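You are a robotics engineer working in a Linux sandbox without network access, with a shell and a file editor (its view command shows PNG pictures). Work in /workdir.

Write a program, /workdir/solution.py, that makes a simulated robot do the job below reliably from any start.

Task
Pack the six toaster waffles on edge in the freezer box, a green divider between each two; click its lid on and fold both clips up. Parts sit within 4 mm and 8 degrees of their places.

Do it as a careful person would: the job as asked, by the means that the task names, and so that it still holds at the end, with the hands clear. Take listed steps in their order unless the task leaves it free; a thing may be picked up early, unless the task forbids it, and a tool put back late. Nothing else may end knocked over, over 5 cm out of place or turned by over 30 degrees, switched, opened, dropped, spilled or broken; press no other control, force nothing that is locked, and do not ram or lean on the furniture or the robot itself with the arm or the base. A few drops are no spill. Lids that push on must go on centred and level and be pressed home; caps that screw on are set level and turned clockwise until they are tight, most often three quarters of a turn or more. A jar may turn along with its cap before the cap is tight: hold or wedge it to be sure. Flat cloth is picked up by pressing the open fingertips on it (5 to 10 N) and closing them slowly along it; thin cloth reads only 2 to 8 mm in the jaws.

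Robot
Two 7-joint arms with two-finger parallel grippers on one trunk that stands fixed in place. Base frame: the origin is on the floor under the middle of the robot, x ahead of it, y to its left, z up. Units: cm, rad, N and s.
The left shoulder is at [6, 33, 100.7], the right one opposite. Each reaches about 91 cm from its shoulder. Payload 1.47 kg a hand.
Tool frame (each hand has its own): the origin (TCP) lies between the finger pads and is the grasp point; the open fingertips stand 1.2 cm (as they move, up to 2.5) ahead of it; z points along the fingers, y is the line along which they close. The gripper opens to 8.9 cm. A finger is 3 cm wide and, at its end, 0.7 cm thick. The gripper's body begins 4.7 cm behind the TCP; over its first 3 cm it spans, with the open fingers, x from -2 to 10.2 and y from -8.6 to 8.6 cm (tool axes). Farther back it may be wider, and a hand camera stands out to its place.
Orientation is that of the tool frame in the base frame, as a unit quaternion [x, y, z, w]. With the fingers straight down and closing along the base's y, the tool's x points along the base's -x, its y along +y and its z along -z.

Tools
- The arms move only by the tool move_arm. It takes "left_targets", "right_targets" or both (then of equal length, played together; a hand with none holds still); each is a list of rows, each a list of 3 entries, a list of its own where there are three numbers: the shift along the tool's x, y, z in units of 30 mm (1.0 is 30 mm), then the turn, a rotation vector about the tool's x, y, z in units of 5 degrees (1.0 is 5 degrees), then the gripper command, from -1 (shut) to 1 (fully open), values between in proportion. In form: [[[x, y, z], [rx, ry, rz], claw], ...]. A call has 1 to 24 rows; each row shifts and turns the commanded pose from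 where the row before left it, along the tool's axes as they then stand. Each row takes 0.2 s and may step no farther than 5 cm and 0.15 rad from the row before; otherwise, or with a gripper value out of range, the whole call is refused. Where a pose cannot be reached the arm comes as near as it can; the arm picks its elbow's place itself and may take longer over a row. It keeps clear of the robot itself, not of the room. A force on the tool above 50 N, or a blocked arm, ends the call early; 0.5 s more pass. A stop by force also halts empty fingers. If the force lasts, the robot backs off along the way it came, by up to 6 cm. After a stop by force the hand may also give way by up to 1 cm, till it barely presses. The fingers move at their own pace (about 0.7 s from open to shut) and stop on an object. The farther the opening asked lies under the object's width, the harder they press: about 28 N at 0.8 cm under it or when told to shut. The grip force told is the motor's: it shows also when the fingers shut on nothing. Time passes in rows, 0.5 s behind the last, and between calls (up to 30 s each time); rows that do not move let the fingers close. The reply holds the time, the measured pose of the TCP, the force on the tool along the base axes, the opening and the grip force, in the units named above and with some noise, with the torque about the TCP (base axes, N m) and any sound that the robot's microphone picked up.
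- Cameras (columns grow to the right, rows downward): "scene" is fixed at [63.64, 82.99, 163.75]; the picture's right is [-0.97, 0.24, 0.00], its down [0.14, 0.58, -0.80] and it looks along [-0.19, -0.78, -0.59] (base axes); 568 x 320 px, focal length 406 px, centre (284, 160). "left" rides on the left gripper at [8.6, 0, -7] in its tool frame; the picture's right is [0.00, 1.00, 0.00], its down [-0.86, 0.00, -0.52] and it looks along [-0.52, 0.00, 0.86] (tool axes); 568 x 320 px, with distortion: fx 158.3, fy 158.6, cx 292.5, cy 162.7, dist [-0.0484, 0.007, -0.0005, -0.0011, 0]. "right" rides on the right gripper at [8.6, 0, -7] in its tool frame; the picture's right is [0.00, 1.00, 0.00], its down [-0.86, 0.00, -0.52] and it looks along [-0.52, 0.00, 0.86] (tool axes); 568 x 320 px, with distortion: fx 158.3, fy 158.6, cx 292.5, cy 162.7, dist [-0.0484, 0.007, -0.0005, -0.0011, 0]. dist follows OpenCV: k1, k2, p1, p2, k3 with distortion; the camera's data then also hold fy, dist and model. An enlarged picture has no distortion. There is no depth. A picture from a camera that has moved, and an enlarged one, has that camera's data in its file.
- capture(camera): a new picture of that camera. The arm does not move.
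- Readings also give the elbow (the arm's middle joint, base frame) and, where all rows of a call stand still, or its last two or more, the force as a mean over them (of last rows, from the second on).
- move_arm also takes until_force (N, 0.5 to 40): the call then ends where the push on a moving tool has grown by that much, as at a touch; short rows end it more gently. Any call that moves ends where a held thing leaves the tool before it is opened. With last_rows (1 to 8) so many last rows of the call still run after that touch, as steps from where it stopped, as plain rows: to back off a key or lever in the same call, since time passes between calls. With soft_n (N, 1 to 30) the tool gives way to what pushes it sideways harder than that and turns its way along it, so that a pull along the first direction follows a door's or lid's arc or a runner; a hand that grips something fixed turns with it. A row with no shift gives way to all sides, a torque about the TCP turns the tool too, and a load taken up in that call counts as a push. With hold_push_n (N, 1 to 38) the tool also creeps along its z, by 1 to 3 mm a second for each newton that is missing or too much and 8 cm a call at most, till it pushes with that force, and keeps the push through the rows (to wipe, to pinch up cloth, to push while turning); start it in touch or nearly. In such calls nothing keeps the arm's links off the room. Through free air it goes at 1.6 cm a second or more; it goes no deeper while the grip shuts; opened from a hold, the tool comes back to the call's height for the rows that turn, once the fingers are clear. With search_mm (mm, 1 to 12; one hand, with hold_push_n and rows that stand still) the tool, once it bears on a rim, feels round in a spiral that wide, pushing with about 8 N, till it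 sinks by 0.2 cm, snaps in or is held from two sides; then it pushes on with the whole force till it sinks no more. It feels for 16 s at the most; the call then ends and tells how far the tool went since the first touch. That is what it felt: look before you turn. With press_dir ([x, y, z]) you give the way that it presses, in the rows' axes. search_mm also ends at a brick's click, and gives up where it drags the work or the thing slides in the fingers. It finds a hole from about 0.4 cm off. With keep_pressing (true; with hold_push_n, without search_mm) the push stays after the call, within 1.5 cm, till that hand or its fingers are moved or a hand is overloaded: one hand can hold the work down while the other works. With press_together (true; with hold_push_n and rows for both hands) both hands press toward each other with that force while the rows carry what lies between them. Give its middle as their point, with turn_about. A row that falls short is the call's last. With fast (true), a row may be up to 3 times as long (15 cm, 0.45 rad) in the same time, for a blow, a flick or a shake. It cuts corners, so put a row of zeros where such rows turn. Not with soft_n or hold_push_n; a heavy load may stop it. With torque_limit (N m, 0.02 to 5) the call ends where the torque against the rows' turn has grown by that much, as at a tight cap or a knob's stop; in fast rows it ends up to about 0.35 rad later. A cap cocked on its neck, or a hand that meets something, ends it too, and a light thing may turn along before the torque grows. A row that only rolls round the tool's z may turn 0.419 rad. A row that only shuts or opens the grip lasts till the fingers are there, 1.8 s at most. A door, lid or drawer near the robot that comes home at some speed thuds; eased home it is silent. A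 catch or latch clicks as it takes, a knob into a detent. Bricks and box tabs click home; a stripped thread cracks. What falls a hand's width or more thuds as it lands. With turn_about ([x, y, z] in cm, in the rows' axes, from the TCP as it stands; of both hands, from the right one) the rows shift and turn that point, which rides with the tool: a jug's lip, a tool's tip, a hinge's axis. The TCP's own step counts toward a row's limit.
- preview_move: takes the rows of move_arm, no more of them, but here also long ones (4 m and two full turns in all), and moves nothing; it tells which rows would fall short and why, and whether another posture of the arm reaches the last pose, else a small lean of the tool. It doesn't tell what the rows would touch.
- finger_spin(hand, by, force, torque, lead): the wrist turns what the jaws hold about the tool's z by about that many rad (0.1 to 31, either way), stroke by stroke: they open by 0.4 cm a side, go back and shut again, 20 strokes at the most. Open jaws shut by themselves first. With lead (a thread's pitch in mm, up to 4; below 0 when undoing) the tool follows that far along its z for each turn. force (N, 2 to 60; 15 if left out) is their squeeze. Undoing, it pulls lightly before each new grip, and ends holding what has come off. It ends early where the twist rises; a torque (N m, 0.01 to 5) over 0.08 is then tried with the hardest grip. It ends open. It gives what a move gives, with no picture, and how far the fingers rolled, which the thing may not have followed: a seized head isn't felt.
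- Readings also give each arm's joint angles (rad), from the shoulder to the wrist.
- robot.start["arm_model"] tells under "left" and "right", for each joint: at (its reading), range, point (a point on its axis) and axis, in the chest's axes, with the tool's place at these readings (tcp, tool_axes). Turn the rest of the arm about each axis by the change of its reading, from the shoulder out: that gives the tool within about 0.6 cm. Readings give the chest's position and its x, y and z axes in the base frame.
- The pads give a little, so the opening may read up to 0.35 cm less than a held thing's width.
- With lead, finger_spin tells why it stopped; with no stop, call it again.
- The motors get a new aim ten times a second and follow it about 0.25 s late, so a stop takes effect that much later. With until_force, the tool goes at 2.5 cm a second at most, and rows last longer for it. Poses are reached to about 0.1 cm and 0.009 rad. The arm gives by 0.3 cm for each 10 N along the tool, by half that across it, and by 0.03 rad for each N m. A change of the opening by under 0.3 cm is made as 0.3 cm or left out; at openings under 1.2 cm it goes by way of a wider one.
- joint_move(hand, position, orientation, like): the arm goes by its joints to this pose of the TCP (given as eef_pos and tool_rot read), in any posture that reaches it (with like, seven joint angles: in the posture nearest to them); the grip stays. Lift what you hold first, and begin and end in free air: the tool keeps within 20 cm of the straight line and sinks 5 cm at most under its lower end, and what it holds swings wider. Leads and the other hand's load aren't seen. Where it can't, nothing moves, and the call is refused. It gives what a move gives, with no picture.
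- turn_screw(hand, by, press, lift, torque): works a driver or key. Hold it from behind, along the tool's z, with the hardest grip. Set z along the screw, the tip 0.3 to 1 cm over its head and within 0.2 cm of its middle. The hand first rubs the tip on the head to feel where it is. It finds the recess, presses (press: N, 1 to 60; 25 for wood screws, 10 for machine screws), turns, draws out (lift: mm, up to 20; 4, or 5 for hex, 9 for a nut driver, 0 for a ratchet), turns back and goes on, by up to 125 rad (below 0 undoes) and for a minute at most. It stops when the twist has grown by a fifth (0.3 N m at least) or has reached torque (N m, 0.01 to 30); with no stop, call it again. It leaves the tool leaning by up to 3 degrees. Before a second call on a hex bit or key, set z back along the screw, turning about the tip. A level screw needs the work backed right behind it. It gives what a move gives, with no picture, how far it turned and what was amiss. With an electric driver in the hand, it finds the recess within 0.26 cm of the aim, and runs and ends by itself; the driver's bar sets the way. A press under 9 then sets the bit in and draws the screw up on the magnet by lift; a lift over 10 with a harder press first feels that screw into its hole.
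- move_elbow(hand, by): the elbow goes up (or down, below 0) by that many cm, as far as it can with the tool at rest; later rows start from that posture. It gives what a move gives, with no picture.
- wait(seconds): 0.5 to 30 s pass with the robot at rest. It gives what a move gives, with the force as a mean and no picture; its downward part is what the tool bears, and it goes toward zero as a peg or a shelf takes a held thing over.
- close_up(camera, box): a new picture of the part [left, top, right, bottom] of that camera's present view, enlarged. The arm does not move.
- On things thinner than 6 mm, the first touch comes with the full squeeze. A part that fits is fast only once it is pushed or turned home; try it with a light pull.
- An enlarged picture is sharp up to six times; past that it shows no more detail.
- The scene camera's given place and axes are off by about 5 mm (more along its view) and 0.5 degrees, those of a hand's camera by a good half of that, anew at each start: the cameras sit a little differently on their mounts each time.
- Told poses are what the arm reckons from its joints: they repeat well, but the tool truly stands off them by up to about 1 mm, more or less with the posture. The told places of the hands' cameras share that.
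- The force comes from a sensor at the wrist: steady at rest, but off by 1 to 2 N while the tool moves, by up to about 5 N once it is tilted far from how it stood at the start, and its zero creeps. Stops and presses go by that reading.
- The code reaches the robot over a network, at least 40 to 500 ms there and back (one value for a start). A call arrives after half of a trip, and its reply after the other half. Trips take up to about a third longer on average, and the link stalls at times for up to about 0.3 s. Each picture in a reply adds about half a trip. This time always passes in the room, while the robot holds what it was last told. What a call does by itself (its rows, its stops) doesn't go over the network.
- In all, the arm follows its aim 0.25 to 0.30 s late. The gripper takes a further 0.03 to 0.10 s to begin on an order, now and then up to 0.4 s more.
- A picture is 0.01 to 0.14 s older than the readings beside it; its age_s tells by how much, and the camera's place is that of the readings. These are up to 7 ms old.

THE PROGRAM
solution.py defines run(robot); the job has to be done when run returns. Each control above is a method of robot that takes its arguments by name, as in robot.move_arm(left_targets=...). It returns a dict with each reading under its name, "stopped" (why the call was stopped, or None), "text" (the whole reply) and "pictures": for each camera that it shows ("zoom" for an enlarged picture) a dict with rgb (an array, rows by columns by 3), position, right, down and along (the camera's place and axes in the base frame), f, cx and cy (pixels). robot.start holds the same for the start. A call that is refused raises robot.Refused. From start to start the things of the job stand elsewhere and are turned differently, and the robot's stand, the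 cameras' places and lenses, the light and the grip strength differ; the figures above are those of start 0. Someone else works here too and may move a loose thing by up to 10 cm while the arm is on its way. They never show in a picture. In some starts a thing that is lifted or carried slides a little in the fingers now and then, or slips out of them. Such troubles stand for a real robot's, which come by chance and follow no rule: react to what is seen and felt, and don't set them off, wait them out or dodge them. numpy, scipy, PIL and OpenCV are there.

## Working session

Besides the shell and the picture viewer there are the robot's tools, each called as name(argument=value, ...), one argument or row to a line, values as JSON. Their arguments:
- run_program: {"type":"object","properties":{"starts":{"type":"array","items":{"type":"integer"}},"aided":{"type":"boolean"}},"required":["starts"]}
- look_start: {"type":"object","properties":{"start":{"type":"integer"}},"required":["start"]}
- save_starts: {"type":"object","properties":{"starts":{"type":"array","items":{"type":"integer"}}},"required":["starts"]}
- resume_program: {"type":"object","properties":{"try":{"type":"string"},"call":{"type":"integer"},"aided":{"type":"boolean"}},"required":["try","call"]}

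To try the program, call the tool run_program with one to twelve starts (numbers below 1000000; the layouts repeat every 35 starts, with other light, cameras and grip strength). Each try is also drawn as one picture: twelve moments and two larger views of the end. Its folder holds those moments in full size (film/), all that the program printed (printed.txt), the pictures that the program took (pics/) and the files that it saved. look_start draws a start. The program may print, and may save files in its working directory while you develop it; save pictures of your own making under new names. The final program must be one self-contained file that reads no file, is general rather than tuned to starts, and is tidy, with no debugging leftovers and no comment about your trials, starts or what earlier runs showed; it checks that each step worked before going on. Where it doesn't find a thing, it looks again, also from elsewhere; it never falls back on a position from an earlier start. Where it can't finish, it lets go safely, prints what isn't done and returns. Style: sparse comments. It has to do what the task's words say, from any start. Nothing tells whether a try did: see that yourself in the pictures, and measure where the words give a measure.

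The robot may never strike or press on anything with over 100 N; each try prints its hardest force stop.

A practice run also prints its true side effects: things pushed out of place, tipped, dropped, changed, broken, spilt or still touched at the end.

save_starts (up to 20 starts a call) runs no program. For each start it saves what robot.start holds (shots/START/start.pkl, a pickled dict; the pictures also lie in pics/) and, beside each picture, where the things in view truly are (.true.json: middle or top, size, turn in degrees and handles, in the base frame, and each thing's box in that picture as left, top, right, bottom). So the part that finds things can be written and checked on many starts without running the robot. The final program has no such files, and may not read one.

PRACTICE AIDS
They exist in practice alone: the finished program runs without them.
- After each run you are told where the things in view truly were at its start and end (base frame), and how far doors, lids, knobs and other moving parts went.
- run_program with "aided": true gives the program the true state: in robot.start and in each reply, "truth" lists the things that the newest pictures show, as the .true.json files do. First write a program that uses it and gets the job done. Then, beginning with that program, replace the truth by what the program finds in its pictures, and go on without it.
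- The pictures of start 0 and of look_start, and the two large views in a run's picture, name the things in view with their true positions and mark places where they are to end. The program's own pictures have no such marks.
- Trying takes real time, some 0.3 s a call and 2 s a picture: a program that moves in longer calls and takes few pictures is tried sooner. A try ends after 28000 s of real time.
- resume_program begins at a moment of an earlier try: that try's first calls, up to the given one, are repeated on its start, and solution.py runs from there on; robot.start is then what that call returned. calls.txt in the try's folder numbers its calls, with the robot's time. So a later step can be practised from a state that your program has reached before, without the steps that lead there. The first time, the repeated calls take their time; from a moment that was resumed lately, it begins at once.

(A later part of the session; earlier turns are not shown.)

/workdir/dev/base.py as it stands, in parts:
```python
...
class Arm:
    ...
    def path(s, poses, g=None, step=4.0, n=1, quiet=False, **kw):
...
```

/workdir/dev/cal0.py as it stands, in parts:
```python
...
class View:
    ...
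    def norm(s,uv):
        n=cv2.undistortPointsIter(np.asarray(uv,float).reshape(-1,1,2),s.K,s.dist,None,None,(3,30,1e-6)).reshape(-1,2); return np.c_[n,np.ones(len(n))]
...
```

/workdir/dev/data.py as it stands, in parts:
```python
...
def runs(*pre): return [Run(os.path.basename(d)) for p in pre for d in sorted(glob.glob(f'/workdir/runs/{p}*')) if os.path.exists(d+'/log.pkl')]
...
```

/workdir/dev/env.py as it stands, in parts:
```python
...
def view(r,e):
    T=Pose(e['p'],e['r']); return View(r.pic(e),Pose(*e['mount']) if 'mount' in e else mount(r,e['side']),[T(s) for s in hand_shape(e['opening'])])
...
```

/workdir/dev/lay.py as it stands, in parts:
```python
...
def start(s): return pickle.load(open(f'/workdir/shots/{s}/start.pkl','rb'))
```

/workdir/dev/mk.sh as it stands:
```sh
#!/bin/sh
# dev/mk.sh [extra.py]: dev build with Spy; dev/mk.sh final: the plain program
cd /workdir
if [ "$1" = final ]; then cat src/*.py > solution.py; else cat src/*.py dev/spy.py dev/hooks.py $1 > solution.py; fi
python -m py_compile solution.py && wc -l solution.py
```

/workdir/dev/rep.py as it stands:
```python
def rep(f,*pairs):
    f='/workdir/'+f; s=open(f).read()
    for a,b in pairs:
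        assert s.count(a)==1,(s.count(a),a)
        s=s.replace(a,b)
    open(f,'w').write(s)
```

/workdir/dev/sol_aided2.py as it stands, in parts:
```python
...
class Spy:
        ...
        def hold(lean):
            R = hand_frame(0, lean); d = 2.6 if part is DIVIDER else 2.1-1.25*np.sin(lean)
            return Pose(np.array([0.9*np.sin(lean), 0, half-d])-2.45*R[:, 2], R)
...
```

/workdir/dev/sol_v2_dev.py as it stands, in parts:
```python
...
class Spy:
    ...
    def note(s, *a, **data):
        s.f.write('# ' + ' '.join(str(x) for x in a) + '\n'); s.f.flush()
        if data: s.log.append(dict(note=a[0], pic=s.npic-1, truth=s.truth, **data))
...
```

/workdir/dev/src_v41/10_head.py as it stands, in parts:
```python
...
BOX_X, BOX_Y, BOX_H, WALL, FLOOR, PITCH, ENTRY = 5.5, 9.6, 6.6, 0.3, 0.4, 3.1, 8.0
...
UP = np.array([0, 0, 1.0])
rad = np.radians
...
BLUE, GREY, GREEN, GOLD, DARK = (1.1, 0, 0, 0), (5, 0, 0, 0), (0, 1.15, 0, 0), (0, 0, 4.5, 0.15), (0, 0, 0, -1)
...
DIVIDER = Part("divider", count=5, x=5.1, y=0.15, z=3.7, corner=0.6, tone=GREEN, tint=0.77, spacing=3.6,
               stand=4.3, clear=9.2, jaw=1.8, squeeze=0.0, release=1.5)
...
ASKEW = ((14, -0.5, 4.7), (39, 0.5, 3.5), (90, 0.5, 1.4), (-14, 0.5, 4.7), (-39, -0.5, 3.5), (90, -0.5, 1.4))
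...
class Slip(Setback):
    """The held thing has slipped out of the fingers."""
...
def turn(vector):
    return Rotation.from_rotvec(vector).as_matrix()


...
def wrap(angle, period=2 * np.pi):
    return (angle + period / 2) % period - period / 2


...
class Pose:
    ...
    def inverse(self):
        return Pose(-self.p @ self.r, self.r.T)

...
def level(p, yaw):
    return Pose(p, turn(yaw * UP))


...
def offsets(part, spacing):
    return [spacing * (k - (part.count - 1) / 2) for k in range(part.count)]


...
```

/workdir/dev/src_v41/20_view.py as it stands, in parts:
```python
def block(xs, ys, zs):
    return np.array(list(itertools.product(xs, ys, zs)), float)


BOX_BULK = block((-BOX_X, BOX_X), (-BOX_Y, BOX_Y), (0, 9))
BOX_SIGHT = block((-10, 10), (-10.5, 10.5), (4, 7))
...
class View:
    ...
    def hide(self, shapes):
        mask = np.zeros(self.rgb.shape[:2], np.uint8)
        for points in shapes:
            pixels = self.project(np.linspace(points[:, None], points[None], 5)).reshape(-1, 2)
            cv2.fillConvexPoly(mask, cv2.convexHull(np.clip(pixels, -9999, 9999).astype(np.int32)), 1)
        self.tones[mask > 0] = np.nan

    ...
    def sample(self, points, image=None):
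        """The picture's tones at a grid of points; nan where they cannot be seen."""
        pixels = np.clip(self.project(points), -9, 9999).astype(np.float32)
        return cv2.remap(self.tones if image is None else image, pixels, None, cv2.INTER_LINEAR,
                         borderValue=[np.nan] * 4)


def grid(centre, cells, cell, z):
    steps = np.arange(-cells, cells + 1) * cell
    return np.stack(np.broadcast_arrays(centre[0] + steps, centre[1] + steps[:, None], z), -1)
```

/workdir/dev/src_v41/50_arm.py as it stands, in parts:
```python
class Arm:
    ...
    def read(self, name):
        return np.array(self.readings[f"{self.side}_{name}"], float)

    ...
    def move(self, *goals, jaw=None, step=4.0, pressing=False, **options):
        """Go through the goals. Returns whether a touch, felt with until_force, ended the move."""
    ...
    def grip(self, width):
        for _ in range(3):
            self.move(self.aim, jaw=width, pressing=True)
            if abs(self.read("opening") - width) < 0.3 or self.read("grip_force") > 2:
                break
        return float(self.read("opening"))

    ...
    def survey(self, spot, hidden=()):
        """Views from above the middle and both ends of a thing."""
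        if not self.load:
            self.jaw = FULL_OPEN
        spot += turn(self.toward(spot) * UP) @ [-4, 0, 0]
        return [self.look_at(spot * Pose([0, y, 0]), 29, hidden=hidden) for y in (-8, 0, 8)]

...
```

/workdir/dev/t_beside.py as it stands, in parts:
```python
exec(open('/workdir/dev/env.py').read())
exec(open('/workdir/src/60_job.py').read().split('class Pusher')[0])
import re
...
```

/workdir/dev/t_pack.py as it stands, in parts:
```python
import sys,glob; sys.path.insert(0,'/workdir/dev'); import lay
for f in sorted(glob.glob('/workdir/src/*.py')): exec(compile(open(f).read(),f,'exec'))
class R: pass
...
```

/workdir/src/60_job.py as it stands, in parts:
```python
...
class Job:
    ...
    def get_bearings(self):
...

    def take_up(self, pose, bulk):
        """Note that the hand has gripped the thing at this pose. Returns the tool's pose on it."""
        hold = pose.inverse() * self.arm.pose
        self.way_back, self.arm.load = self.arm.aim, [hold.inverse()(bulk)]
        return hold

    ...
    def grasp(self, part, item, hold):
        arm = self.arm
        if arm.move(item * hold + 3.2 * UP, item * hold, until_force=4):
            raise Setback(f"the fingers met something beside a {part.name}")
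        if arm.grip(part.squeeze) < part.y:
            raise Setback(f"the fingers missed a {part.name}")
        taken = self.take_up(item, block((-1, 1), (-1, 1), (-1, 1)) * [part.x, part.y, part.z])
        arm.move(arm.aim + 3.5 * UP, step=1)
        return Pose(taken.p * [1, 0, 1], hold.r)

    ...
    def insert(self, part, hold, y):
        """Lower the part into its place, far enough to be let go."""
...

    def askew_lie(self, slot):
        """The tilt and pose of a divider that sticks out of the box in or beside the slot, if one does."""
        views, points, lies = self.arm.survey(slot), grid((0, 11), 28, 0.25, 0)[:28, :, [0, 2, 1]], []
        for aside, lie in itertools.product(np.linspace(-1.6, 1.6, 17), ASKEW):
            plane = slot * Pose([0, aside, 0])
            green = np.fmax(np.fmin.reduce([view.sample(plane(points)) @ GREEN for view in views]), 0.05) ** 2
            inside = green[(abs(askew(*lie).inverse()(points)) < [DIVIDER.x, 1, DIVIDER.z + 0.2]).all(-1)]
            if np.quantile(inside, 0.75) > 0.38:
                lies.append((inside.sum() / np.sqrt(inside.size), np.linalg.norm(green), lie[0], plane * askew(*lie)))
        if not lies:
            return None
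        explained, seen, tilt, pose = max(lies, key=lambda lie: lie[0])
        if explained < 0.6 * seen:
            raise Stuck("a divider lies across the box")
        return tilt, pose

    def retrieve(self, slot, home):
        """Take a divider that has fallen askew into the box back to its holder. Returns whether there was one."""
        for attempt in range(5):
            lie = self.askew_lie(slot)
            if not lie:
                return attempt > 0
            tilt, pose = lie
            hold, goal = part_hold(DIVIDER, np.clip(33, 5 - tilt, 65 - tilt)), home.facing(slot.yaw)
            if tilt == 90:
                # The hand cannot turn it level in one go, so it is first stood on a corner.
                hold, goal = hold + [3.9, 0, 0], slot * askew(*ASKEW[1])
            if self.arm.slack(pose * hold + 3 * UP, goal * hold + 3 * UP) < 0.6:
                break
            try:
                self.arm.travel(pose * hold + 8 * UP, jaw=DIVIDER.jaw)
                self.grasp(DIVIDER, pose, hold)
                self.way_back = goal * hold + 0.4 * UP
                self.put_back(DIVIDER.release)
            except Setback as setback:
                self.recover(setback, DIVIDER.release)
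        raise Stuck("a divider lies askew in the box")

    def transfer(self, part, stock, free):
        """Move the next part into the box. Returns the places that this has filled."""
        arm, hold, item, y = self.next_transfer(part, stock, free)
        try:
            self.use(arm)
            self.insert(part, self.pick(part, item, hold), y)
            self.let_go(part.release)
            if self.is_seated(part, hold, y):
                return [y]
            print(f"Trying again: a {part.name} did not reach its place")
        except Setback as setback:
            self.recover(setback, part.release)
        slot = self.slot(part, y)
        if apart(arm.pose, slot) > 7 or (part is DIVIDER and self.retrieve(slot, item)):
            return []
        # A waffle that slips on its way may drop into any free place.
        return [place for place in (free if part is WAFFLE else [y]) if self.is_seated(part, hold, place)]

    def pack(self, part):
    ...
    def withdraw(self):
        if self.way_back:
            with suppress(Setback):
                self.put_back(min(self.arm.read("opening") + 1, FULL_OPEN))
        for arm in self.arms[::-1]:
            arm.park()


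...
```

```bash
cd /workdir && cat > dev/t_sil.py <<'E'
exec(open('/workdir/dev/env.py').read())
import re
P=lambda s:(lambda w:level([float(x) for x in w[:3]],rad(float(w[3][1:]))))(s.split())
def askew(tilt, x, z): return Pose([x, 0, z], turn([0, -rad(tilt), 0]))
BULK=block((-5.1,5.1),(-.3,.3),(-3.7,3.7))
def cases():
    for r in runs(*sys.argv[1:]):
        L=open(r.dir+'/log.txt').read().split('\n'); last=None
        for i,l in enumerate(L):
            if not l.startswith(('# askew_divider','# askew_lie')): continue
            slot=P(re.findall(r'<(.*?)>',l)[0])
            K=[int(m.split()[-1]) for m in L[:i] if ' pic ' in m][-3:]
            E=[[e for e in r.log if e.get('note') and e['pic']==k][0] for k in K]; e=E[1]
            D=[(slot.inverse()(np.add(t['centre'],[0,0,.1])),t) for t in e['truth'] if t['name']=='divider']
            p,t=min(D,key=lambda d:np.hypot(d[0][0],d[0][1]))
            V=[view(r,e) for e in E]
            packed=[round(q[1]/PITCH)*PITCH for q,u in D if abs(q[0])<1 and abs(q[2])<.3 and abs(q[1])>2]
            for v in V: v.hide([slot(BULK+[0,y,0]) for y in packed])
            s=f"{p.round(1)} t{t.get('tilt')} y{np.degrees(wrap(rad(t['yaw'])-slot.yaw,np.pi)):.0f}"
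            if abs(p[0])>8 or (abs(p[1])>2.8 and abs(p[2])<.3): s='empty'
            if s!=last: yield f'{r.name[:3]}_{r.name[-4:]} {K[0]}',V,slot,s
            last=s
TH=float(os.environ.get('TH',.45)); W0=float(os.environ.get('W0',1))
def score(views,slot):
    face = grid((0, 0), 10, 0.095, 0)[..., [0, 2, 1]] * [DIVIDER.x, 0, DIVIDER.z]; S=[]
    for aside,lie in itertools.product(np.linspace(-2,2,21),ASKEW+((0,0,0),)):
        pose=slot*Pose([0,aside,0])*askew(*lie)
        w=np.array([W0+abs(pose.inverse()(v.pose.p)[1]) for v in views])
        g=np.array([np.clip(v.sample(pose(face))@GREEN,0,1) for v in views])
        near=np.array([(25/np.linalg.norm(pose(face)-v.pose.p,axis=-1))**3 for v in views])*w[:,None,None]
        S.append((np.nansum((g-TH)*near)/441,np.nansum(g*near)/np.sum(near*np.isfinite(g)),lie[0],aside))
    return sorted(S)[::-1]
if __name__=='__main__':
  for name,views,slot,truth in cases():
    S=score(views,slot); f=lambda s:'%5.1f %.2f %3d y%4.1f'%s
    print('%-12s %-28s'%(name,truth),f(S[0]),'|',f(next(s for s in S if s[2]!=S[0][2])))
E
python dev/t_sil.py 025 029 031 032 2>&1
```

```text
025_2008 13  [-0.6  0.2  4.7] t13 y0        9.7 0.94  14 y 0.0 |   7.5 0.83 -14 y 0.0
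025_2008 16  empty                         -5.4 0.00   0 y 0.2 |  -6.4 0.00  90 y 0.2
025_2008 27  [-0.2  0.3  1.4] t90 y88       5.2 0.87  90 y 0.0 |   3.1 0.68 -39 y 0.2
025_2008 30  [0.5 0.2 3.5] t40 y-1          6.8 0.94  39 y 0.0 |   4.9 0.79 -14 y 0.0
025_2008 33  empty                         -2.3 0.06   0 y 2.0 |  -2.7 0.05  90 y 2.0
025_2008 44  [-0.4  0.2  4.5] t7 y-0        7.1 0.93  14 y 0.0 |   5.9 0.84 -14 y 0.0
025_2008 47  empty                         -2.3 0.06   0 y 2.0 |  -2.7 0.06  90 y 2.0
025_2008 58  [-0.3 -2.4 -0.3] t90 y-90      7.1 0.90  90 y-2.0 |   4.8 0.70  39 y-2.0
025_2015 16  [ 0.2 -0.1  1.4] t90 y-88      6.0 0.87  90 y 0.0 |   3.7 0.66  39 y 0.0
025_2015 22  [-1.1 -0.1  1.4] t90 y-80      4.5 0.76  90 y 0.0 |   3.8 0.66 -39 y 0.0
025_2015 25  [ 0.6 -0.1  3.5] t40 y-1       7.9 0.90  39 y 0.0 |   6.5 0.78  14 y 0.0
025_2015 28  [0.2 3.1 1.4] t90 y86          0.5 0.48  90 y 2.0 |  -0.5 0.41   0 y 2.0
025_2015 39  [ 0.6 -0.1  3.5] t41 y0        6.6 0.91  39 y 0.0 |   4.9 0.77 -14 y 0.0
025_2015 42  empty                         -2.6 0.00   0 y 2.0 |  -3.2 0.00  90 y 2.0
025_2015 53  [ 0.4 -0.   3.5] t38 y0        6.2 0.89  39 y 0.0 |   4.8 0.77  14 y 0.0
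025_2015 56  empty                         -2.6 0.01   0 y 2.0 |  -3.1 0.00  90 y 2.0
025_2016 20  [-0.5 -0.1  4.6] t16 y-0      11.5 0.99  14 y 0.0 |   9.6 0.90 -14 y 0.0
025_2016 23  empty                          0.2 0.46  90 y-0.8 |  -0.2 0.44   0 y-2.0
025_2030 16  [-0.9 -0.   1.4] t90 y-88      6.0 0.91  90 y 0.0 |   4.5 0.73 -39 y 0.0
025_2030 19  [ 0.4 -0.   3.6] t35 y-0       8.0 0.95  39 y 0.0 |   7.1 0.85  14 y 0.0
025_2030 22  empty                         -3.8 0.11   0 y 0.0 |  -4.2 0.13  90 y-0.4
025_2030 33  [-0.5 -0.   1.4] t90 y-83      5.2 0.89  90 y-0.2 |   3.6 0.74 -39 y 0.0
025_2030 36  [ 0.5 -0.   3.5] t37 y0        6.4 0.96  39 y 0.0 |   5.1 0.83 -14 y 0.0
025_2030 39  empty                         -1.5 0.17   0 y 2.0 |  -1.6 0.18  90 y 2.0
025_2034 16  [-0.5 -0.   4.8] t9 y0        10.3 0.96  14 y 0.0 |   8.4 0.86 -14 y 0.0
025_2034 19  empty                         -5.3 0.02   0 y 0.2 |  -6.3 0.02  90 y 0.2
025_2034 30  [-0.9  0.1  1.4] t90 y-80      4.9 0.84  90 y 0.0 |   3.4 0.70 -39 y 0.2
025_2034 33  [0.4 0.1 3.5] t38 y0           7.4 0.95  39 y 0.0 |   5.4 0.80 -14 y 0.0
025_2034 36  empty                         -2.3 0.08   0 y 2.0 |  -2.7 0.07  90 y 2.0
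025_2034 47  [-0.6 -0.   4.6] t16 y0        8.1 0.95  14 y-0.2 |   6.0 0.81 -14 y-0.2
025_2034 50  empty                         -2.3 0.07   0 y 2.0 |  -2.6 0.07  90 y 2.0
025_2034 64  [-0.2 -0.  -0. ] t0 y0         3.9 0.76   0 y 0.0 |   3.4 0.71  90 y 0.0
029_2132 13  [-0.1 -0.1 -0. ] t0 y-0        3.8 0.78   0 y-0.2 |   2.6 0.64  90 y 0.0
031_3044 3   [-0.4 -0.8  3.5] t37 y0        8.6 0.93 -39 y-0.8 |   6.9 0.79 -14 y-0.8
031_3044 6   empty                         -5.1 0.02   0 y 0.2 |  -6.0 0.02  90 y 0.2
032_2001 16  [-0.1 -0.2  0.4] t87 y74       7.3 0.96  90 y 1.2 |   5.7 0.78  39 y 0.8
032_2003 16  [0.3 1.  0.1] t90 y-55         6.7 0.94  90 y-0.2 |   6.3 0.83  39 y 0.0
032_2008 13  [0.6 0.4 1.4] t90 y86          6.6 0.90  90 y 0.0 |   3.7 0.66  39 y 0.0
032_2008 16  [0.6 0.2 3.5] t140 y1          8.9 0.95  39 y 0.0 |   5.9 0.75  14 y 0.0
032_2008 19  empty                         -5.4 0.00   0 y 0.2 |  -6.4 0.00  90 y 0.2
032_2008 30  [-0.1  0.6  2.3] t68 y5        4.1 0.81  90 y 0.4 |   3.5 0.73  39 y 0.6
032_2008 33  empty                         -2.4 0.05   0 y 2.0 |  -2.8 0.04  90 y 2.0
032_2010 16  [ 0.5 -0.8  3.5] t39 y0        8.5 0.93  39 y-0.8 |   6.5 0.78  14 y-0.8
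032_2010 19  empty                         -5.2 0.00   0 y 0.2 |  -6.1 0.00  90 y 0.2
032_2010 30  [ 0.1 -0.9 -0. ] t0 y-0        4.4 0.81   0 y-1.0 |   3.0 0.66  90 y-0.8
032_2010 36  [1.3 1.5 1.4] t90 y72          3.9 0.91  90 y 1.6 |   3.8 0.83  39 y 1.8
032_2010 39  empty                         -5.2 0.00   0 y 0.4 |  -6.0 0.01  90 y 2.0
032_2010 53  [-1.3  0.6  1.3] t90 y82       3.9 0.64 -14 y 2.0 |   3.6 0.69  90 y 1.6
032_2015 16  [0.8 2.4 1.3] t90 y86          4.2 0.72  90 y 2.0 |   2.4 0.63   0 y 2.0
032_2015 31  [-0.6  0.9  4.7] t15 y0        5.8 0.91  14 y 1.0 |   3.7 0.75 -14 y 1.0
032_2015 34  empty                         -2.6 0.01   0 y 2.0 |  -3.0 0.01  90 y 2.0
032_2016 16  [-0.9 -0.3  2.6] t90 y-40     10.7 0.93  14 y-0.8 |  10.4 0.99 -39 y-0.4
032_2030 16  [ 1.2 -0.7  1.4] t90 y88       5.9 0.89  90 y-0.6 |   4.5 0.73  39 y-0.6
032_2030 19  [0.5 0.1 3.5] t143 y1          8.1 0.97  39 y 0.2 |   6.7 0.83  14 y 0.2
032_2030 22  empty                         -3.8 0.11   0 y-0.2 |  -4.2 0.13  90 y-0.2
032_2030 33  [-0.4  1.7  3.5] t39 y2        2.6 0.70 -39 y 1.6 |   2.0 0.72  90 y 1.8
032_2030 36  empty                         -1.6 0.16   0 y 2.0 |  -1.7 0.17  90 y 2.0
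032_2030 47  [-0.3 -0.   4.8] t12 y-0       6.9 0.96  14 y 0.0 |   5.5 0.86 -14 y 0.0
032_2030 50  empty                         -1.5 0.17   0 y 2.0 |  -1.7 0.18  90 y 2.0
032_2030 61  [-0.4 -0.1  4.8] t10 y-1       6.8 0.95  14 y 0.0 |   5.5 0.86 -14 y 0.0
032_2030 64  empty                         -1.5 0.17   0 y 2.0 |  -1.7 0.18  90 y 2.0
032_2030 75  [-0.  0. -0.] t0 y-1           4.1 0.82   0 y 0.2 |   4.1 0.84  90 y 0.4
032_2030 78  [-0.1  0.3 -0. ] t0 y-1        3.8 0.80   0 y 0.4 |   3.7 0.81  90 y 0.6
032_2030 84  [-0.1  0.5 -0. ] t0 y-1        3.9 0.80   0 y 0.4 |   3.7 0.82  90 y 0.8
032_2030 87  [-0.1  0.8 -0. ] t0 y-2        3.5 0.80   0 y 0.8 |   3.5 0.81  90 y 1.0
032_2034 16  [ 1.4 -0.3  1.4] t90 y-88      5.8 0.84  90 y-0.4 |   4.2 0.68  39 y-0.2
032_2034 19  [0.5 0.  3.5] t141 y0          9.2 0.96  39 y 0.0 |   6.9 0.79  14 y 0.0
032_2034 22  empty                         -5.3 0.02   0 y 0.2 |  -6.3 0.02  90 y 0.2
032_2034 33  [-0.6  0.   4.7] t12 y-0       7.7 0.95  14 y 0.0 |   5.6 0.81 -14 y 0.0
032_2034 36  empty                         -2.4 0.05   0 y 2.0 |  -2.8 0.05  90 y 2.0
032_2034 47  [-0.6 -0.9  3.5] t38 y-1       9.1 0.95 -39 y-1.0 |   6.7 0.80 -14 y-0.8
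032_2034 50  empty                         -2.3 0.07   0 y 2.0 |  -2.7 0.07  90 y 2.0
032_2034 61  [-0.5 -0.8  4.8] t10 y0        9.6 0.96  14 y-0.8 |   7.8 0.86 -14 y-0.8
032_2034 64  empty                         -2.4 0.04   0 y 2.0 |  -2.8 0.05  90 y 2.0
032_2034 76  [0.1 0.8 3.9] t28 y-1          5.3 0.87 -39 y 0.8 |   5.3 0.86 -14 y 1.0
032_2034 79  empty                         -2.2 0.07   0 y 2.0 |  -2.7 0.07  90 y 2.0
```

```bash
cd /workdir && python - <<'E'
import sys; sys.path.insert(0,'dev')
from rep import rep
s=open('dev/t_sil.py').read()
i=s.index('def score'); j=s.index("if __name__")
s=s[:i]+'''ZL=float(os.environ.get('ZL',1.5))
def score(views,slot):
    points = grid((0, 7+ZL), 28, 0.25, 0)[:38, :, [0, 2, 1]]; S=[]
    for aside in np.linspace(-2.6,2.6,27):
        plane=slot*Pose([0,aside,0])
        w=np.array([W0+abs(slot.inverse()(v.pose.p)[1]) for v in views])
        green=np.average([np.nan_to_num(np.clip(v.sample(plane(points))@GREEN,0,1)-TH) for v in views],0,w)
        for lie in ASKEW+((0,0,0),):
            inside = green[(abs(askew(*lie).inverse()(points)) < [DIVIDER.x, 1, DIVIDER.z]).all(-1)]
            S.append((inside.sum()/16,inside.mean()+TH,lie[0],aside))
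    return sorted(S)[::-1]
'''+s[j:]
open('dev/t_sil.py','w').write(s)
E
TH=.6 ZL=1.6 python dev/t_sil.py 025 029 031 032 2>&1 | sort -k3,3 -s | awk '/empty/{if($4>-0.5)print; next}1'
```

```text
031_3044 3   [-0.4 -0.8  3.5] t37 y0       20.5 0.95 -39 y-0.6 |  14.9 0.81 -14 y-0.8
025_2015 16  [ 0.2 -0.1  1.4] t90 y-88     11.8 0.93  90 y 0.0 |   2.0 0.69   0 y 0.0
025_2015 25  [ 0.6 -0.1  3.5] t40 y-1      20.0 0.94  39 y 0.0 |  14.9 0.81 -14 y 0.0
025_2015 39  [ 0.6 -0.1  3.5] t41 y0       16.6 0.88  39 y 0.0 |  12.2 0.77 -14 y 0.0
025_2015 53  [ 0.4 -0.   3.5] t38 y0       15.6 0.87  39 y 0.0 |  11.8 0.77 -14 y 0.0
025_2030 19  [ 0.4 -0.   3.6] t35 y-0      21.1 0.96  39 y 0.0 |  18.6 0.87  14 y 0.0
025_2030 36  [ 0.5 -0.   3.5] t37 y0       17.5 0.90  39 y 0.0 |  14.5 0.81 -14 y 0.0
032_2010 16  [ 0.5 -0.8  3.5] t39 y0       20.4 0.95  39 y-0.8 |  14.0 0.80 -14 y-0.8
032_2010 30  [ 0.1 -0.9 -0. ] t0 y-0        8.2 0.96   0 y-0.8 |   1.0 0.63  90 y-0.8
032_2030 16  [ 1.2 -0.7  1.4] t90 y88      12.1 0.93  90 y-0.4 |   6.4 0.71  39 y-0.4
032_2034 16  [ 1.4 -0.3  1.4] t90 y-88     10.0 0.88  90 y-0.4 |   4.3 0.67  39 y-0.2
032_2030 75  [-0.  0. -0.] t0 y-1           7.9 0.94   0 y 0.2 |   6.4 0.78  90 y 0.6
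029_2132 13  [-0.1 -0.1 -0. ] t0 y-0        6.7 0.89   0 y-0.2 |  -1.6 0.56  90 y 0.0
032_2001 16  [-0.1 -0.2  0.4] t87 y74      13.4 0.97  90 y 1.2 |   7.8 0.73  39 y 0.8
032_2008 30  [-0.1  0.6  2.3] t68 y5        8.0 0.82  90 y 0.4 |   3.8 0.66  39 y 0.6
032_2030 78  [-0.1  0.3 -0. ] t0 y-1        7.1 0.91   0 y 0.4 |   5.4 0.75  90 y 0.8
032_2030 84  [-0.1  0.5 -0. ] t0 y-1        6.6 0.88   0 y 0.4 |   5.5 0.75  90 y 1.2
032_2030 87  [-0.1  0.8 -0. ] t0 y-2        5.5 0.75  90 y 1.6 |   4.8 0.81   0 y 0.8
025_2008 27  [-0.2  0.3  1.4] t90 y88       9.5 0.86  90 y 0.0 |   2.5 0.71   0 y 0.0
025_2034 64  [-0.2 -0.  -0. ] t0 y0         8.1 0.95   0 y 0.0 |   4.4 0.72  90 y 0.2
025_2008 58  [-0.3 -2.4 -0.3] t90 y-90     10.1 0.88  90 y-2.6 |   4.0 0.67  39 y-2.6
032_2030 47  [-0.3 -0.   4.8] t12 y-0      19.9 0.88  14 y 0.0 |  15.9 0.87 -39 y 0.0
025_2008 44  [-0.4  0.2  4.5] t7 y-0       18.7 0.87  14 y 0.0 |  15.4 0.86 -39 y 0.0
032_2030 33  [-0.4  1.7  3.5] t39 y2        3.2 0.69  90 y 1.6 |   2.4 0.64 -39 y 1.8
032_2030 61  [-0.4 -0.1  4.8] t10 y-1      19.6 0.88  14 y 0.0 |  15.7 0.87 -39 y 0.0
025_2016 20  [-0.5 -0.1  4.6] t16 y-0      27.3 0.99  14 y 0.0 |  22.1 0.92 -14 y 0.0
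025_2030 33  [-0.5 -0.   1.4] t90 y-83     11.2 0.91  90 y-0.2 |   4.9 0.68 -39 y 0.0
025_2034 16  [-0.5 -0.   4.8] t9 y0        25.3 0.96  14 y 0.0 |  20.2 0.89 -14 y 0.0
032_2034 61  [-0.5 -0.8  4.8] t10 y0       23.0 0.93  14 y-0.8 |  18.3 0.86 -14 y-0.8
025_2008 13  [-0.6  0.2  4.7] t13 y0       24.1 0.95  14 y 0.0 |  18.1 0.86 -14 y 0.0
025_2034 47  [-0.6 -0.   4.6] t16 y0       20.0 0.89  14 y-0.2 |  16.0 0.87 -39 y-0.2
032_2015 31  [-0.6  0.9  4.7] t15 y0       13.9 0.80  14 y 1.0 |   9.4 0.76 -39 y 1.0
032_2034 33  [-0.6  0.   4.7] t12 y-0      19.4 0.88  14 y 0.0 |  15.4 0.86 -39 y 0.0
032_2034 47  [-0.6 -0.9  3.5] t38 y-1      20.9 0.95 -39 y-1.0 |  15.4 0.82  14 y-0.8
025_2030 16  [-0.9 -0.   1.4] t90 y-88     12.4 0.94  90 y 0.0 |   6.4 0.71 -39 y 0.0
025_2034 30  [-0.9  0.1  1.4] t90 y-80     10.0 0.88  90 y 0.0 |   3.6 0.66 -39 y 0.2
032_2016 16  [-0.9 -0.3  2.6] t90 y-40     23.3 0.93  14 y-0.6 |  22.6 0.99 -39 y 0.0
025_2015 22  [-1.1 -0.1  1.4] t90 y-80      9.3 0.86  90 y 0.0 |   3.6 0.66 -39 y 0.0
032_2010 53  [-1.3  0.6  1.3] t90 y82      15.9 0.87 -39 y 2.6 |  13.3 0.79 -14 y 2.6
032_2034 76  [0.1 0.8 3.9] t28 y-1         11.9 0.80 -39 y 0.8 |  11.8 0.77 -14 y 1.0
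025_2015 28  [0.2 3.1 1.4] t90 y86          5.5 0.75  90 y 2.6 |   1.9 0.68   0 y 2.6
032_2003 16  [0.3 1.  0.1] t90 y-55        11.6 0.92  90 y 0.0 |  11.2 0.79  39 y 0.0
025_2034 33  [0.4 0.1 3.5] t38 y0          17.7 0.90  39 y 0.0 |  13.3 0.79 -14 y 0.0
025_2008 30  [0.5 0.2 3.5] t40 y-1         17.1 0.89  39 y 0.0 |  12.7 0.78 -14 y 0.0
032_2030 19  [0.5 0.1 3.5] t143 y1         21.6 0.97  39 y 0.2 |  17.2 0.85  14 y 0.2
032_2034 19  [0.5 0.  3.5] t141 y0         21.7 0.97  39 y 0.2 |  15.2 0.82 -14 y 0.2
032_2008 13  [0.6 0.4 1.4] t90 y86         12.6 0.95  90 y 0.0 |   2.5 0.71   0 y 0.0
032_2008 16  [0.6 0.2 3.5] t140 y1         20.8 0.95  39 y 0.0 |  13.5 0.97  90 y 0.0
032_2015 16  [0.8 2.4 1.3] t90 y86          3.7 0.70  90 y 2.6 |   1.8 0.68   0 y 2.6
032_2010 36  [1.3 1.5 1.4] t90 y72          8.1 0.74  39 y 2.2 |   6.8 0.79  90 y 2.0
```

```bash
cd /workdir; for W in 4 8; do (W0=$W TH=.6 ZL=1.6 python dev/t_sil.py 025 029 031 032 > /tmp/w$W.txt 2>&1) & done; wait; paste -d'#' /tmp/w4.txt <(cut -c42- /tmp/w8.txt) | awk '/empty/{if($4>-0.5)print; next}1' | grep -E 'empty|t0 |t90|t68|t87|t28|1\.7'; echo; awk '!/empty/{print substr($0,43,5)}' /tmp/w8.txt | sort -n | head -8 | tr '\n' ' '
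```

```text
025_2008 27  [-0.2  0.3  1.4] t90 y88       9.0 0.85  90 y 0.0 |   2.3 0.70   0 y 0.0#   8.7 0.84  90 y 0.0 |   2.1 0.69   0 y 0.0
025_2008 58  [-0.3 -2.4 -0.3] t90 y-90     10.1 0.88  90 y-2.6 |   4.1 0.67  39 y-2.6#  10.1 0.88  90 y-2.6 |   4.1 0.67  39 y-2.6
025_2015 16  [ 0.2 -0.1  1.4] t90 y-88     10.2 0.88  90 y 0.0 |   1.4 0.66   0 y 0.0#   9.2 0.85  90 y 0.0 |   0.9 0.64   0 y 0.0
025_2015 22  [-1.1 -0.1  1.4] t90 y-80      8.2 0.83  90 y 0.0 |   2.6 0.65 -39 y 0.0#   7.4 0.81  90 y 0.0 |   2.0 0.63 -39 y 0.0
025_2015 28  [0.2 3.1 1.4] t90 y86          4.0 0.71  90 y 2.6 |   0.7 0.63   0 y 2.6#   3.0 0.68  90 y 2.6 |  -0.1 0.60   0 y 2.6
025_2030 16  [-0.9 -0.   1.4] t90 y-88     12.0 0.93  90 y 0.0 |   6.3 0.71 -39 y 0.0#  11.7 0.92  90 y 0.0 |   6.3 0.71 -39 y 0.0
025_2030 33  [-0.5 -0.   1.4] t90 y-83     10.8 0.90  90 y 0.0 |   5.1 0.69 -39 y 0.0#  10.7 0.90  90 y 0.0 |   5.2 0.69 -39 y 0.0
025_2034 30  [-0.9  0.1  1.4] t90 y-80      9.5 0.86  90 y 0.0 |   3.5 0.66 -39 y 0.2#   9.2 0.85  90 y 0.0 |   3.5 0.66 -39 y 0.2
025_2034 64  [-0.2 -0.  -0. ] t0 y0         7.7 0.94   0 y 0.0 |   4.2 0.72  90 y 0.2#   7.5 0.93   0 y 0.0 |   4.3 0.72  90 y 0.0
029_2132 13  [-0.1 -0.1 -0. ] t0 y-0        5.4 0.84   0 y-0.2 |  -2.4 0.53  90 y 0.0#   4.6 0.80   0 y-0.2 |  -3.0 0.52  90 y 0.0
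032_2001 16  [-0.1 -0.2  0.4] t87 y74      13.4 0.97  90 y 1.2 |   8.0 0.74  39 y 0.8#  13.4 0.97  90 y 1.2 |   8.1 0.74  39 y 0.8
032_2003 16  [0.3 1.  0.1] t90 y-55        11.7 0.92  90 y 0.0 |  11.5 0.80  39 y 0.0#  11.8 0.93  90 y 0.0 |  11.6 0.80  39 y 0.0
032_2008 13  [0.6 0.4 1.4] t90 y86         11.9 0.93  90 y 0.0 |   2.3 0.70   0 y 0.0#  11.5 0.92  90 y 0.0 |   2.2 0.69   0 y 0.0
032_2008 30  [-0.1  0.6  2.3] t68 y5        7.8 0.81  90 y 0.4 |   3.6 0.66  39 y 0.6#   7.6 0.81  90 y 0.4 |   3.5 0.66  39 y 0.6
032_2010 30  [ 0.1 -0.9 -0. ] t0 y-0        7.8 0.94   0 y-0.8 |   1.5 0.64  90 y-0.8#   7.6 0.93   0 y-0.8 |   1.9 0.65  90 y-0.8
032_2010 36  [1.3 1.5 1.4] t90 y72          8.2 0.74  39 y 2.0 |   7.3 0.80  90 y 1.8#   8.6 0.75  39 y 2.0 |   7.7 0.81  90 y 1.8
032_2010 53  [-1.3  0.6  1.3] t90 y82      13.9 0.84 -39 y 2.6 |  11.7 0.77 -14 y 2.6#  12.6 0.81 -39 y 2.6 |  10.7 0.75 -14 y 2.6
032_2015 16  [0.8 2.4 1.3] t90 y86          4.5 0.72  90 y 2.6 |   1.9 0.68   0 y 2.6#   5.0 0.74  90 y 2.6 |   2.0 0.68   0 y 2.6
032_2016 16  [-0.9 -0.3  2.6] t90 y-40     23.6 0.94  14 y-0.6 |  22.7 0.99 -39 y 0.0#  23.8 0.94  14 y-0.4 |  22.7 0.99 -39 y 0.0
032_2030 16  [ 1.2 -0.7  1.4] t90 y88      12.0 0.93  90 y-0.4 |   6.6 0.71  39 y-0.4#  11.9 0.93  90 y-0.4 |   6.8 0.72  39 y-0.4
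032_2030 33  [-0.4  1.7  3.5] t39 y2        3.7 0.70  90 y 1.6 |   3.1 0.65 -39 y 1.6#   4.1 0.71  90 y 1.6 |   3.6 0.66 -39 y 1.6
032_2030 75  [-0.  0. -0.] t0 y-1           7.6 0.93   0 y 0.2 |   6.2 0.77  90 y 0.4#   7.4 0.92   0 y 0.2 |   6.2 0.77  90 y 0.4
032_2030 78  [-0.1  0.3 -0. ] t0 y-1        6.9 0.90   0 y 0.4 |   4.8 0.73  90 y 0.6#   6.8 0.89   0 y 0.4 |   4.9 0.73  90 y 0.4
032_2030 84  [-0.1  0.5 -0. ] t0 y-1        6.3 0.87   0 y 0.4 |   4.5 0.72  90 y 0.8#   6.2 0.87   0 y 0.6 |   4.7 0.73  90 y 0.6
032_2030 87  [-0.1  0.8 -0. ] t0 y-2        4.9 0.81   0 y 0.8 |   3.8 0.70  90 y 1.4#   5.0 0.82   0 y 0.8 |   3.7 0.70  90 y 1.0
032_2034 16  [ 1.4 -0.3  1.4] t90 y-88      9.4 0.86  90 y-0.4 |   3.9 0.67  39 y-0.2#   8.9 0.85  90 y-0.4 |   3.7 0.66  39 y-0.2
032_2034 76  [0.1 0.8 3.9] t28 y-1         12.6 0.78 -14 y 1.0 |  12.0 0.80 -39 y 0.8#  13.1 0.79 -14 y 1.0 |  12.4 0.81 -39 y 1.0

  3.0   4.1   4.6   5.0   5.0   6.2   6.8   7.4 
```

```bash
cd /workdir && python - <<'E'
import sys; sys.path.insert(0,'dev')
from rep import rep
s=open('src/60_job.py').read()
i=s.index('    def askew_lie'); j=s.index('    def retrieve')
s=s[:i]+'''    def askew_lie(self, slot, free):
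        """The tilt and pose of a divider that has fallen into the box at this slot but is not seated, if one has."""
        packed = [self.slot(DIVIDER, y)(bulk(DIVIDER) * [1, 2, 1]) for y in offsets(DIVIDER, PITCH) if y not in free]
        views, points, lies = self.arm.survey(slot, packed), grid((0, 8.6), 28, 0.25, 0)[:38, :, [0, 2, 1]], []
        for aside in np.linspace(-1.8, 1.8, 19):
            greens = [view.sample(slot(points + [0, aside, 0])) @ GREEN for view in views]
            green = np.nan_to_num(np.clip(greens, 0, 1) - 0.6).mean(0)
            for lie in ((0, 0, 0), *ASKEW):
                inside = green[(abs(askew(*lie).inverse()(points)) < [DIVIDER.x, 1, DIVIDER.z]).all(-1)]
                lies.append((inside.sum() / np.sqrt(inside.size), aside, lie))
        score, aside, lie = max(lies)
        if score < 1.5 or (lie[0] == 0 and abs(aside) < 0.5):
            return None
        return lie[0], slot * Pose([0, aside, 0]) * askew(*lie)

'''+s[j:]
open('src/60_job.py','w').write(s)
rep('src/60_job.py',('def retrieve(self, slot, home):','def retrieve(self, slot, home, free):'),
 ('self.askew_lie(slot)','self.askew_lie(slot, free)'),('self.retrieve(slot, item)','self.retrieve(slot, item, free)'),
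 ('block((-1, 1), (-1, 1), (-1, 1)) * [part.x, part.y, part.z]','bulk(part)'),
 ('def take_up(self, pose, bulk):','def take_up(self, pose, corners):'),('[hold.inverse()(bulk)]','[hold.inverse()(corners)]'))
import glob
f=[f for f in glob.glob('src/*.py') if 'BOX_BULK = ' in open(f).read()][0]
rep(f,('''BOX_BULK = ''','''def bulk(part):
    return block((-part.x, part.x), (-part.y, part.y), (-part.z, part.z))


BOX_BULK = '''))
s=open('dev/t_sil.py').read()
s=s.replace("np.linspace(-2.6,2.6,27)","np.linspace(-1.8,1.8,19)").replace("inside.sum()/16","inside.sum()/inside.size**.5")
open('dev/t_sil.py','w').write(s)
E
W0=1000 TH=.6 ZL=1.6 python dev/t_sil.py 025 029 031 032 | awk '/empty/{if($4>-1)print; next}1'; grep -n 'bulk' src/*.py
```

```text
025_2008 13  [-0.6  0.2  4.7] t13 y0        9.6 0.89  14 y 0.0 |   7.8 0.86 -39 y 0.0
025_2008 27  [-0.2  0.3  1.4] t90 y88       5.3 0.82  90 y 0.0 |   1.5 0.68   0 y 0.0
025_2008 30  [0.5 0.2 3.5] t40 y-1          8.1 0.86  39 y 0.0 |   6.8 0.88  90 y 0.0
025_2008 44  [-0.4  0.2  4.5] t7 y-0        8.5 0.85  14 y 0.0 |   7.6 0.85 -39 y 0.0
025_2008 58  [-0.3 -2.4 -0.3] t90 y-90      6.1 0.85  90 y-1.8 |   1.0 0.65   0 y-1.8
025_2015 16  [ 0.2 -0.1  1.4] t90 y-88      4.5 0.79  90 y 0.0 |  -0.0 0.60   0 y 0.0
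025_2015 22  [-1.1 -0.1  1.4] t90 y-80      3.8 0.76  90 y 0.0 |   0.3 0.61 -39 y 0.0
025_2015 25  [ 0.6 -0.1  3.5] t40 y-1       7.3 0.84  39 y 0.0 |   6.1 0.85  90 y 0.0
025_2015 28  [0.2 3.1 1.4] t90 y86         -6.9 0.24   0 y 1.8 |  -7.0 0.31  90 y 1.8
025_2015 39  [ 0.6 -0.1  3.5] t41 y0        5.9 0.79  39 y 0.0 |   4.8 0.80  90 y 0.0
025_2015 53  [ 0.4 -0.   3.5] t38 y0        5.2 0.77  39 y 0.0 |   4.9 0.80  90 y 0.0
025_2016 20  [-0.5 -0.1  4.6] t16 y-0      12.8 0.98  14 y 0.0 |  11.2 0.97 -39 y 0.0
025_2030 16  [-0.9 -0.   1.4] t90 y-88      7.4 0.91  90 y 0.0 |   3.2 0.70 -39 y 0.0
025_2030 19  [ 0.4 -0.   3.6] t35 y-0       9.8 0.92  39 y 0.0 |   8.7 0.96  90 y 0.0
025_2030 33  [-0.5 -0.   1.4] t90 y-83      7.0 0.89  90 y 0.0 |   2.9 0.69 -39 y 0.0
025_2030 36  [ 0.5 -0.   3.5] t37 y0        8.9 0.89  39 y 0.0 |   7.6 0.92  90 y 0.0
025_2034 16  [-0.5 -0.   4.8] t9 y0        10.7 0.92  14 y 0.0 |   8.8 0.89 -39 y 0.0
025_2034 30  [-0.9  0.1  1.4] t90 y-80      5.8 0.84  90 y 0.2 |   1.7 0.66 -39 y 0.2
025_2034 33  [0.4 0.1 3.5] t38 y0           8.6 0.88  39 y 0.0 |   7.2 0.90  90 y 0.0
025_2034 47  [-0.6 -0.   4.6] t16 y0        9.0 0.87  14 y-0.2 |   8.1 0.86 -39 y-0.2
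025_2034 64  [-0.2 -0.  -0. ] t0 y0         5.8 0.90   0 y 0.0 |   3.1 0.73  90 y 0.0
029_2132 13  [-0.1 -0.1 -0. ] t0 y-0        2.2 0.71   0 y-0.2 |  -2.8 0.48  90 y-0.2
031_3044 3   [-0.4 -0.8  3.5] t37 y0        9.7 0.92 -39 y-0.8 |   8.1 0.94  90 y-0.8
032_2001 16  [-0.1 -0.2  0.4] t87 y74       9.0 0.97  90 y 1.2 |   4.4 0.74  39 y 1.0
032_2003 16  [0.3 1.  0.1] t90 y-55         8.0 0.93  90 y 0.2 |   6.3 0.81  39 y 0.2
032_2008 13  [0.6 0.4 1.4] t90 y86          7.0 0.89  90 y 0.0 |   1.6 0.68   0 y 0.0
032_2008 16  [0.6 0.2 3.5] t140 y1          9.6 0.91  39 y 0.0 |   8.3 0.94  90 y 0.0
032_2008 30  [-0.1  0.6  2.3] t68 y5        4.9 0.80  90 y 0.4 |   1.7 0.69   0 y 0.4
032_2010 16  [ 0.5 -0.8  3.5] t39 y0        9.5 0.91  39 y-0.8 |   7.5 0.91  90 y-0.8
032_2010 30  [ 0.1 -0.9 -0. ] t0 y-0        5.9 0.90   0 y-0.8 |   1.8 0.68  90 y-0.8
032_2010 36  [1.3 1.5 1.4] t90 y72          5.7 0.84  90 y 1.8 |   4.8 0.76  39 y 1.8
032_2010 53  [-1.3  0.6  1.3] t90 y82       2.7 0.71  90 y-0.2 |   0.8 0.63 -39 y 0.4
032_2015 16  [0.8 2.4 1.3] t90 y86          0.2 0.61  90 y 1.8 |  -2.7 0.46   0 y 1.8
032_2015 31  [-0.6  0.9  4.7] t15 y0        6.2 0.79  14 y 1.0 |   4.9 0.76 -39 y 1.0
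032_2016 16  [-0.9 -0.3  2.6] t90 y-40     11.8 0.99 -39 y-0.2 |  11.6 0.95  14 y-0.4
032_2030 16  [ 1.2 -0.7  1.4] t90 y88       7.7 0.92  90 y-0.4 |   3.8 0.72  39 y-0.4
032_2030 19  [0.5 0.1 3.5] t143 y1          9.9 0.92  39 y 0.2 |   8.6 0.96  90 y 0.2
032_2030 33  [-0.4  1.7  3.5] t39 y2        3.4 0.74  90 y 1.8 |   2.5 0.68 -39 y 1.6
032_2030 47  [-0.3 -0.   4.8] t12 y-0       9.6 0.89  14 y 0.0 |   8.4 0.87 -39 y 0.0
032_2030 61  [-0.4 -0.1  4.8] t10 y-1       9.3 0.88  14 y 0.0 |   8.1 0.86 -39 y 0.0
032_2030 75  [-0.  0. -0.] t0 y-1           5.7 0.90   0 y 0.2 |   4.0 0.77  90 y 0.4
032_2030 78  [-0.1  0.3 -0. ] t0 y-1        5.4 0.88   0 y 0.4 |   3.6 0.75  90 y 0.4
032_2030 84  [-0.1  0.5 -0. ] t0 y-1        5.1 0.87   0 y 0.6 |   3.7 0.75  90 y 0.6
032_2030 87  [-0.1  0.8 -0. ] t0 y-2        4.4 0.83   0 y 0.8 |   2.9 0.72  90 y 1.0
032_2034 16  [ 1.4 -0.3  1.4] t90 y-88      5.3 0.82  90 y-0.2 |   1.7 0.65  39 y-0.2
032_2034 19  [0.5 0.  3.5] t141 y0         10.0 0.92  39 y 0.2 |   8.3 0.95  90 y 0.2
032_2034 33  [-0.6  0.   4.7] t12 y-0       8.6 0.86  14 y 0.0 |   7.6 0.85 -39 y 0.0
032_2034 47  [-0.6 -0.9  3.5] t38 y-1       9.7 0.92 -39 y-1.0 |   8.0 0.93  90 y-1.0
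032_2034 61  [-0.5 -0.8  4.8] t10 y0       10.9 0.93  14 y-0.8 |   9.3 0.90 -39 y-0.8
032_2034 76  [0.1 0.8 3.9] t28 y-1          7.0 0.83 -39 y 1.0 |   6.9 0.81 -14 y 1.0
src/20_view.py:7:def bulk(part):
src/60_job.py:208:        taken = self.take_up(item, bulk(part))
src/60_job.py:273:        packed = [self.slot(DIVIDER, y)(bulk(DIVIDER) * [1, 2, 1]) for y in offsets(DIVIDER, PITCH) if y not in free]
```

```bash
cd /workdir && cat > dev/x_drops3.py <<'E'

def experiment(robot):
    rng = np.random.default_rng(int(abs(robot.start['left_eef_pos'][0]) * 1000))
    done = []
    lead_in = Job.lead_in
    def lead_in2(self, hold, slot):
        y = round(self.box.inverse()(slot.p)[1] / PITCH)
        if y in done: return lead_in(self, hold, slot)
        done.append(y); d = ['deep', 'corner', 'deep', 'hover', 'deep'][len(done) - 1]
        if d == 'deep':
            lead_in(self, hold, slot); self.arm.move(slot * hold + 2.5 * UP, step=1, until_force=4)
        elif d == 'corner':
            corner = Pose([-DIVIDER.x, 0, -DIVIDER.z])
            at = lambda h: slot * corner * askew(7, .45, BOX_H - FLOOR + h) * corner.inverse() * hold
            self.arm.move(at(2)); self.arm.move(at(rng.uniform(-.6, 1)), step=.25, until_force=3)
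        else:
            d = np.array([rng.uniform(-.6, .4), rng.uniform(-.9, .9), 0]); self.arm.move(self.arm.aim + slot.r @ d)
        self.arm.grip(0.8); robot.note('DROP', d)
        raise Slip('D')
    Job.lead_in = lead_in2
    job = Job(robot)
    try:
        job.get_bearings(); job.pack(DIVIDER); print('Done')
    except (Stuck, Setback) as e: print('Stopped', e)
    job.withdraw()
E
dev/mk.sh dev/x_drops3.py
```

```text
1193 solution.py
```

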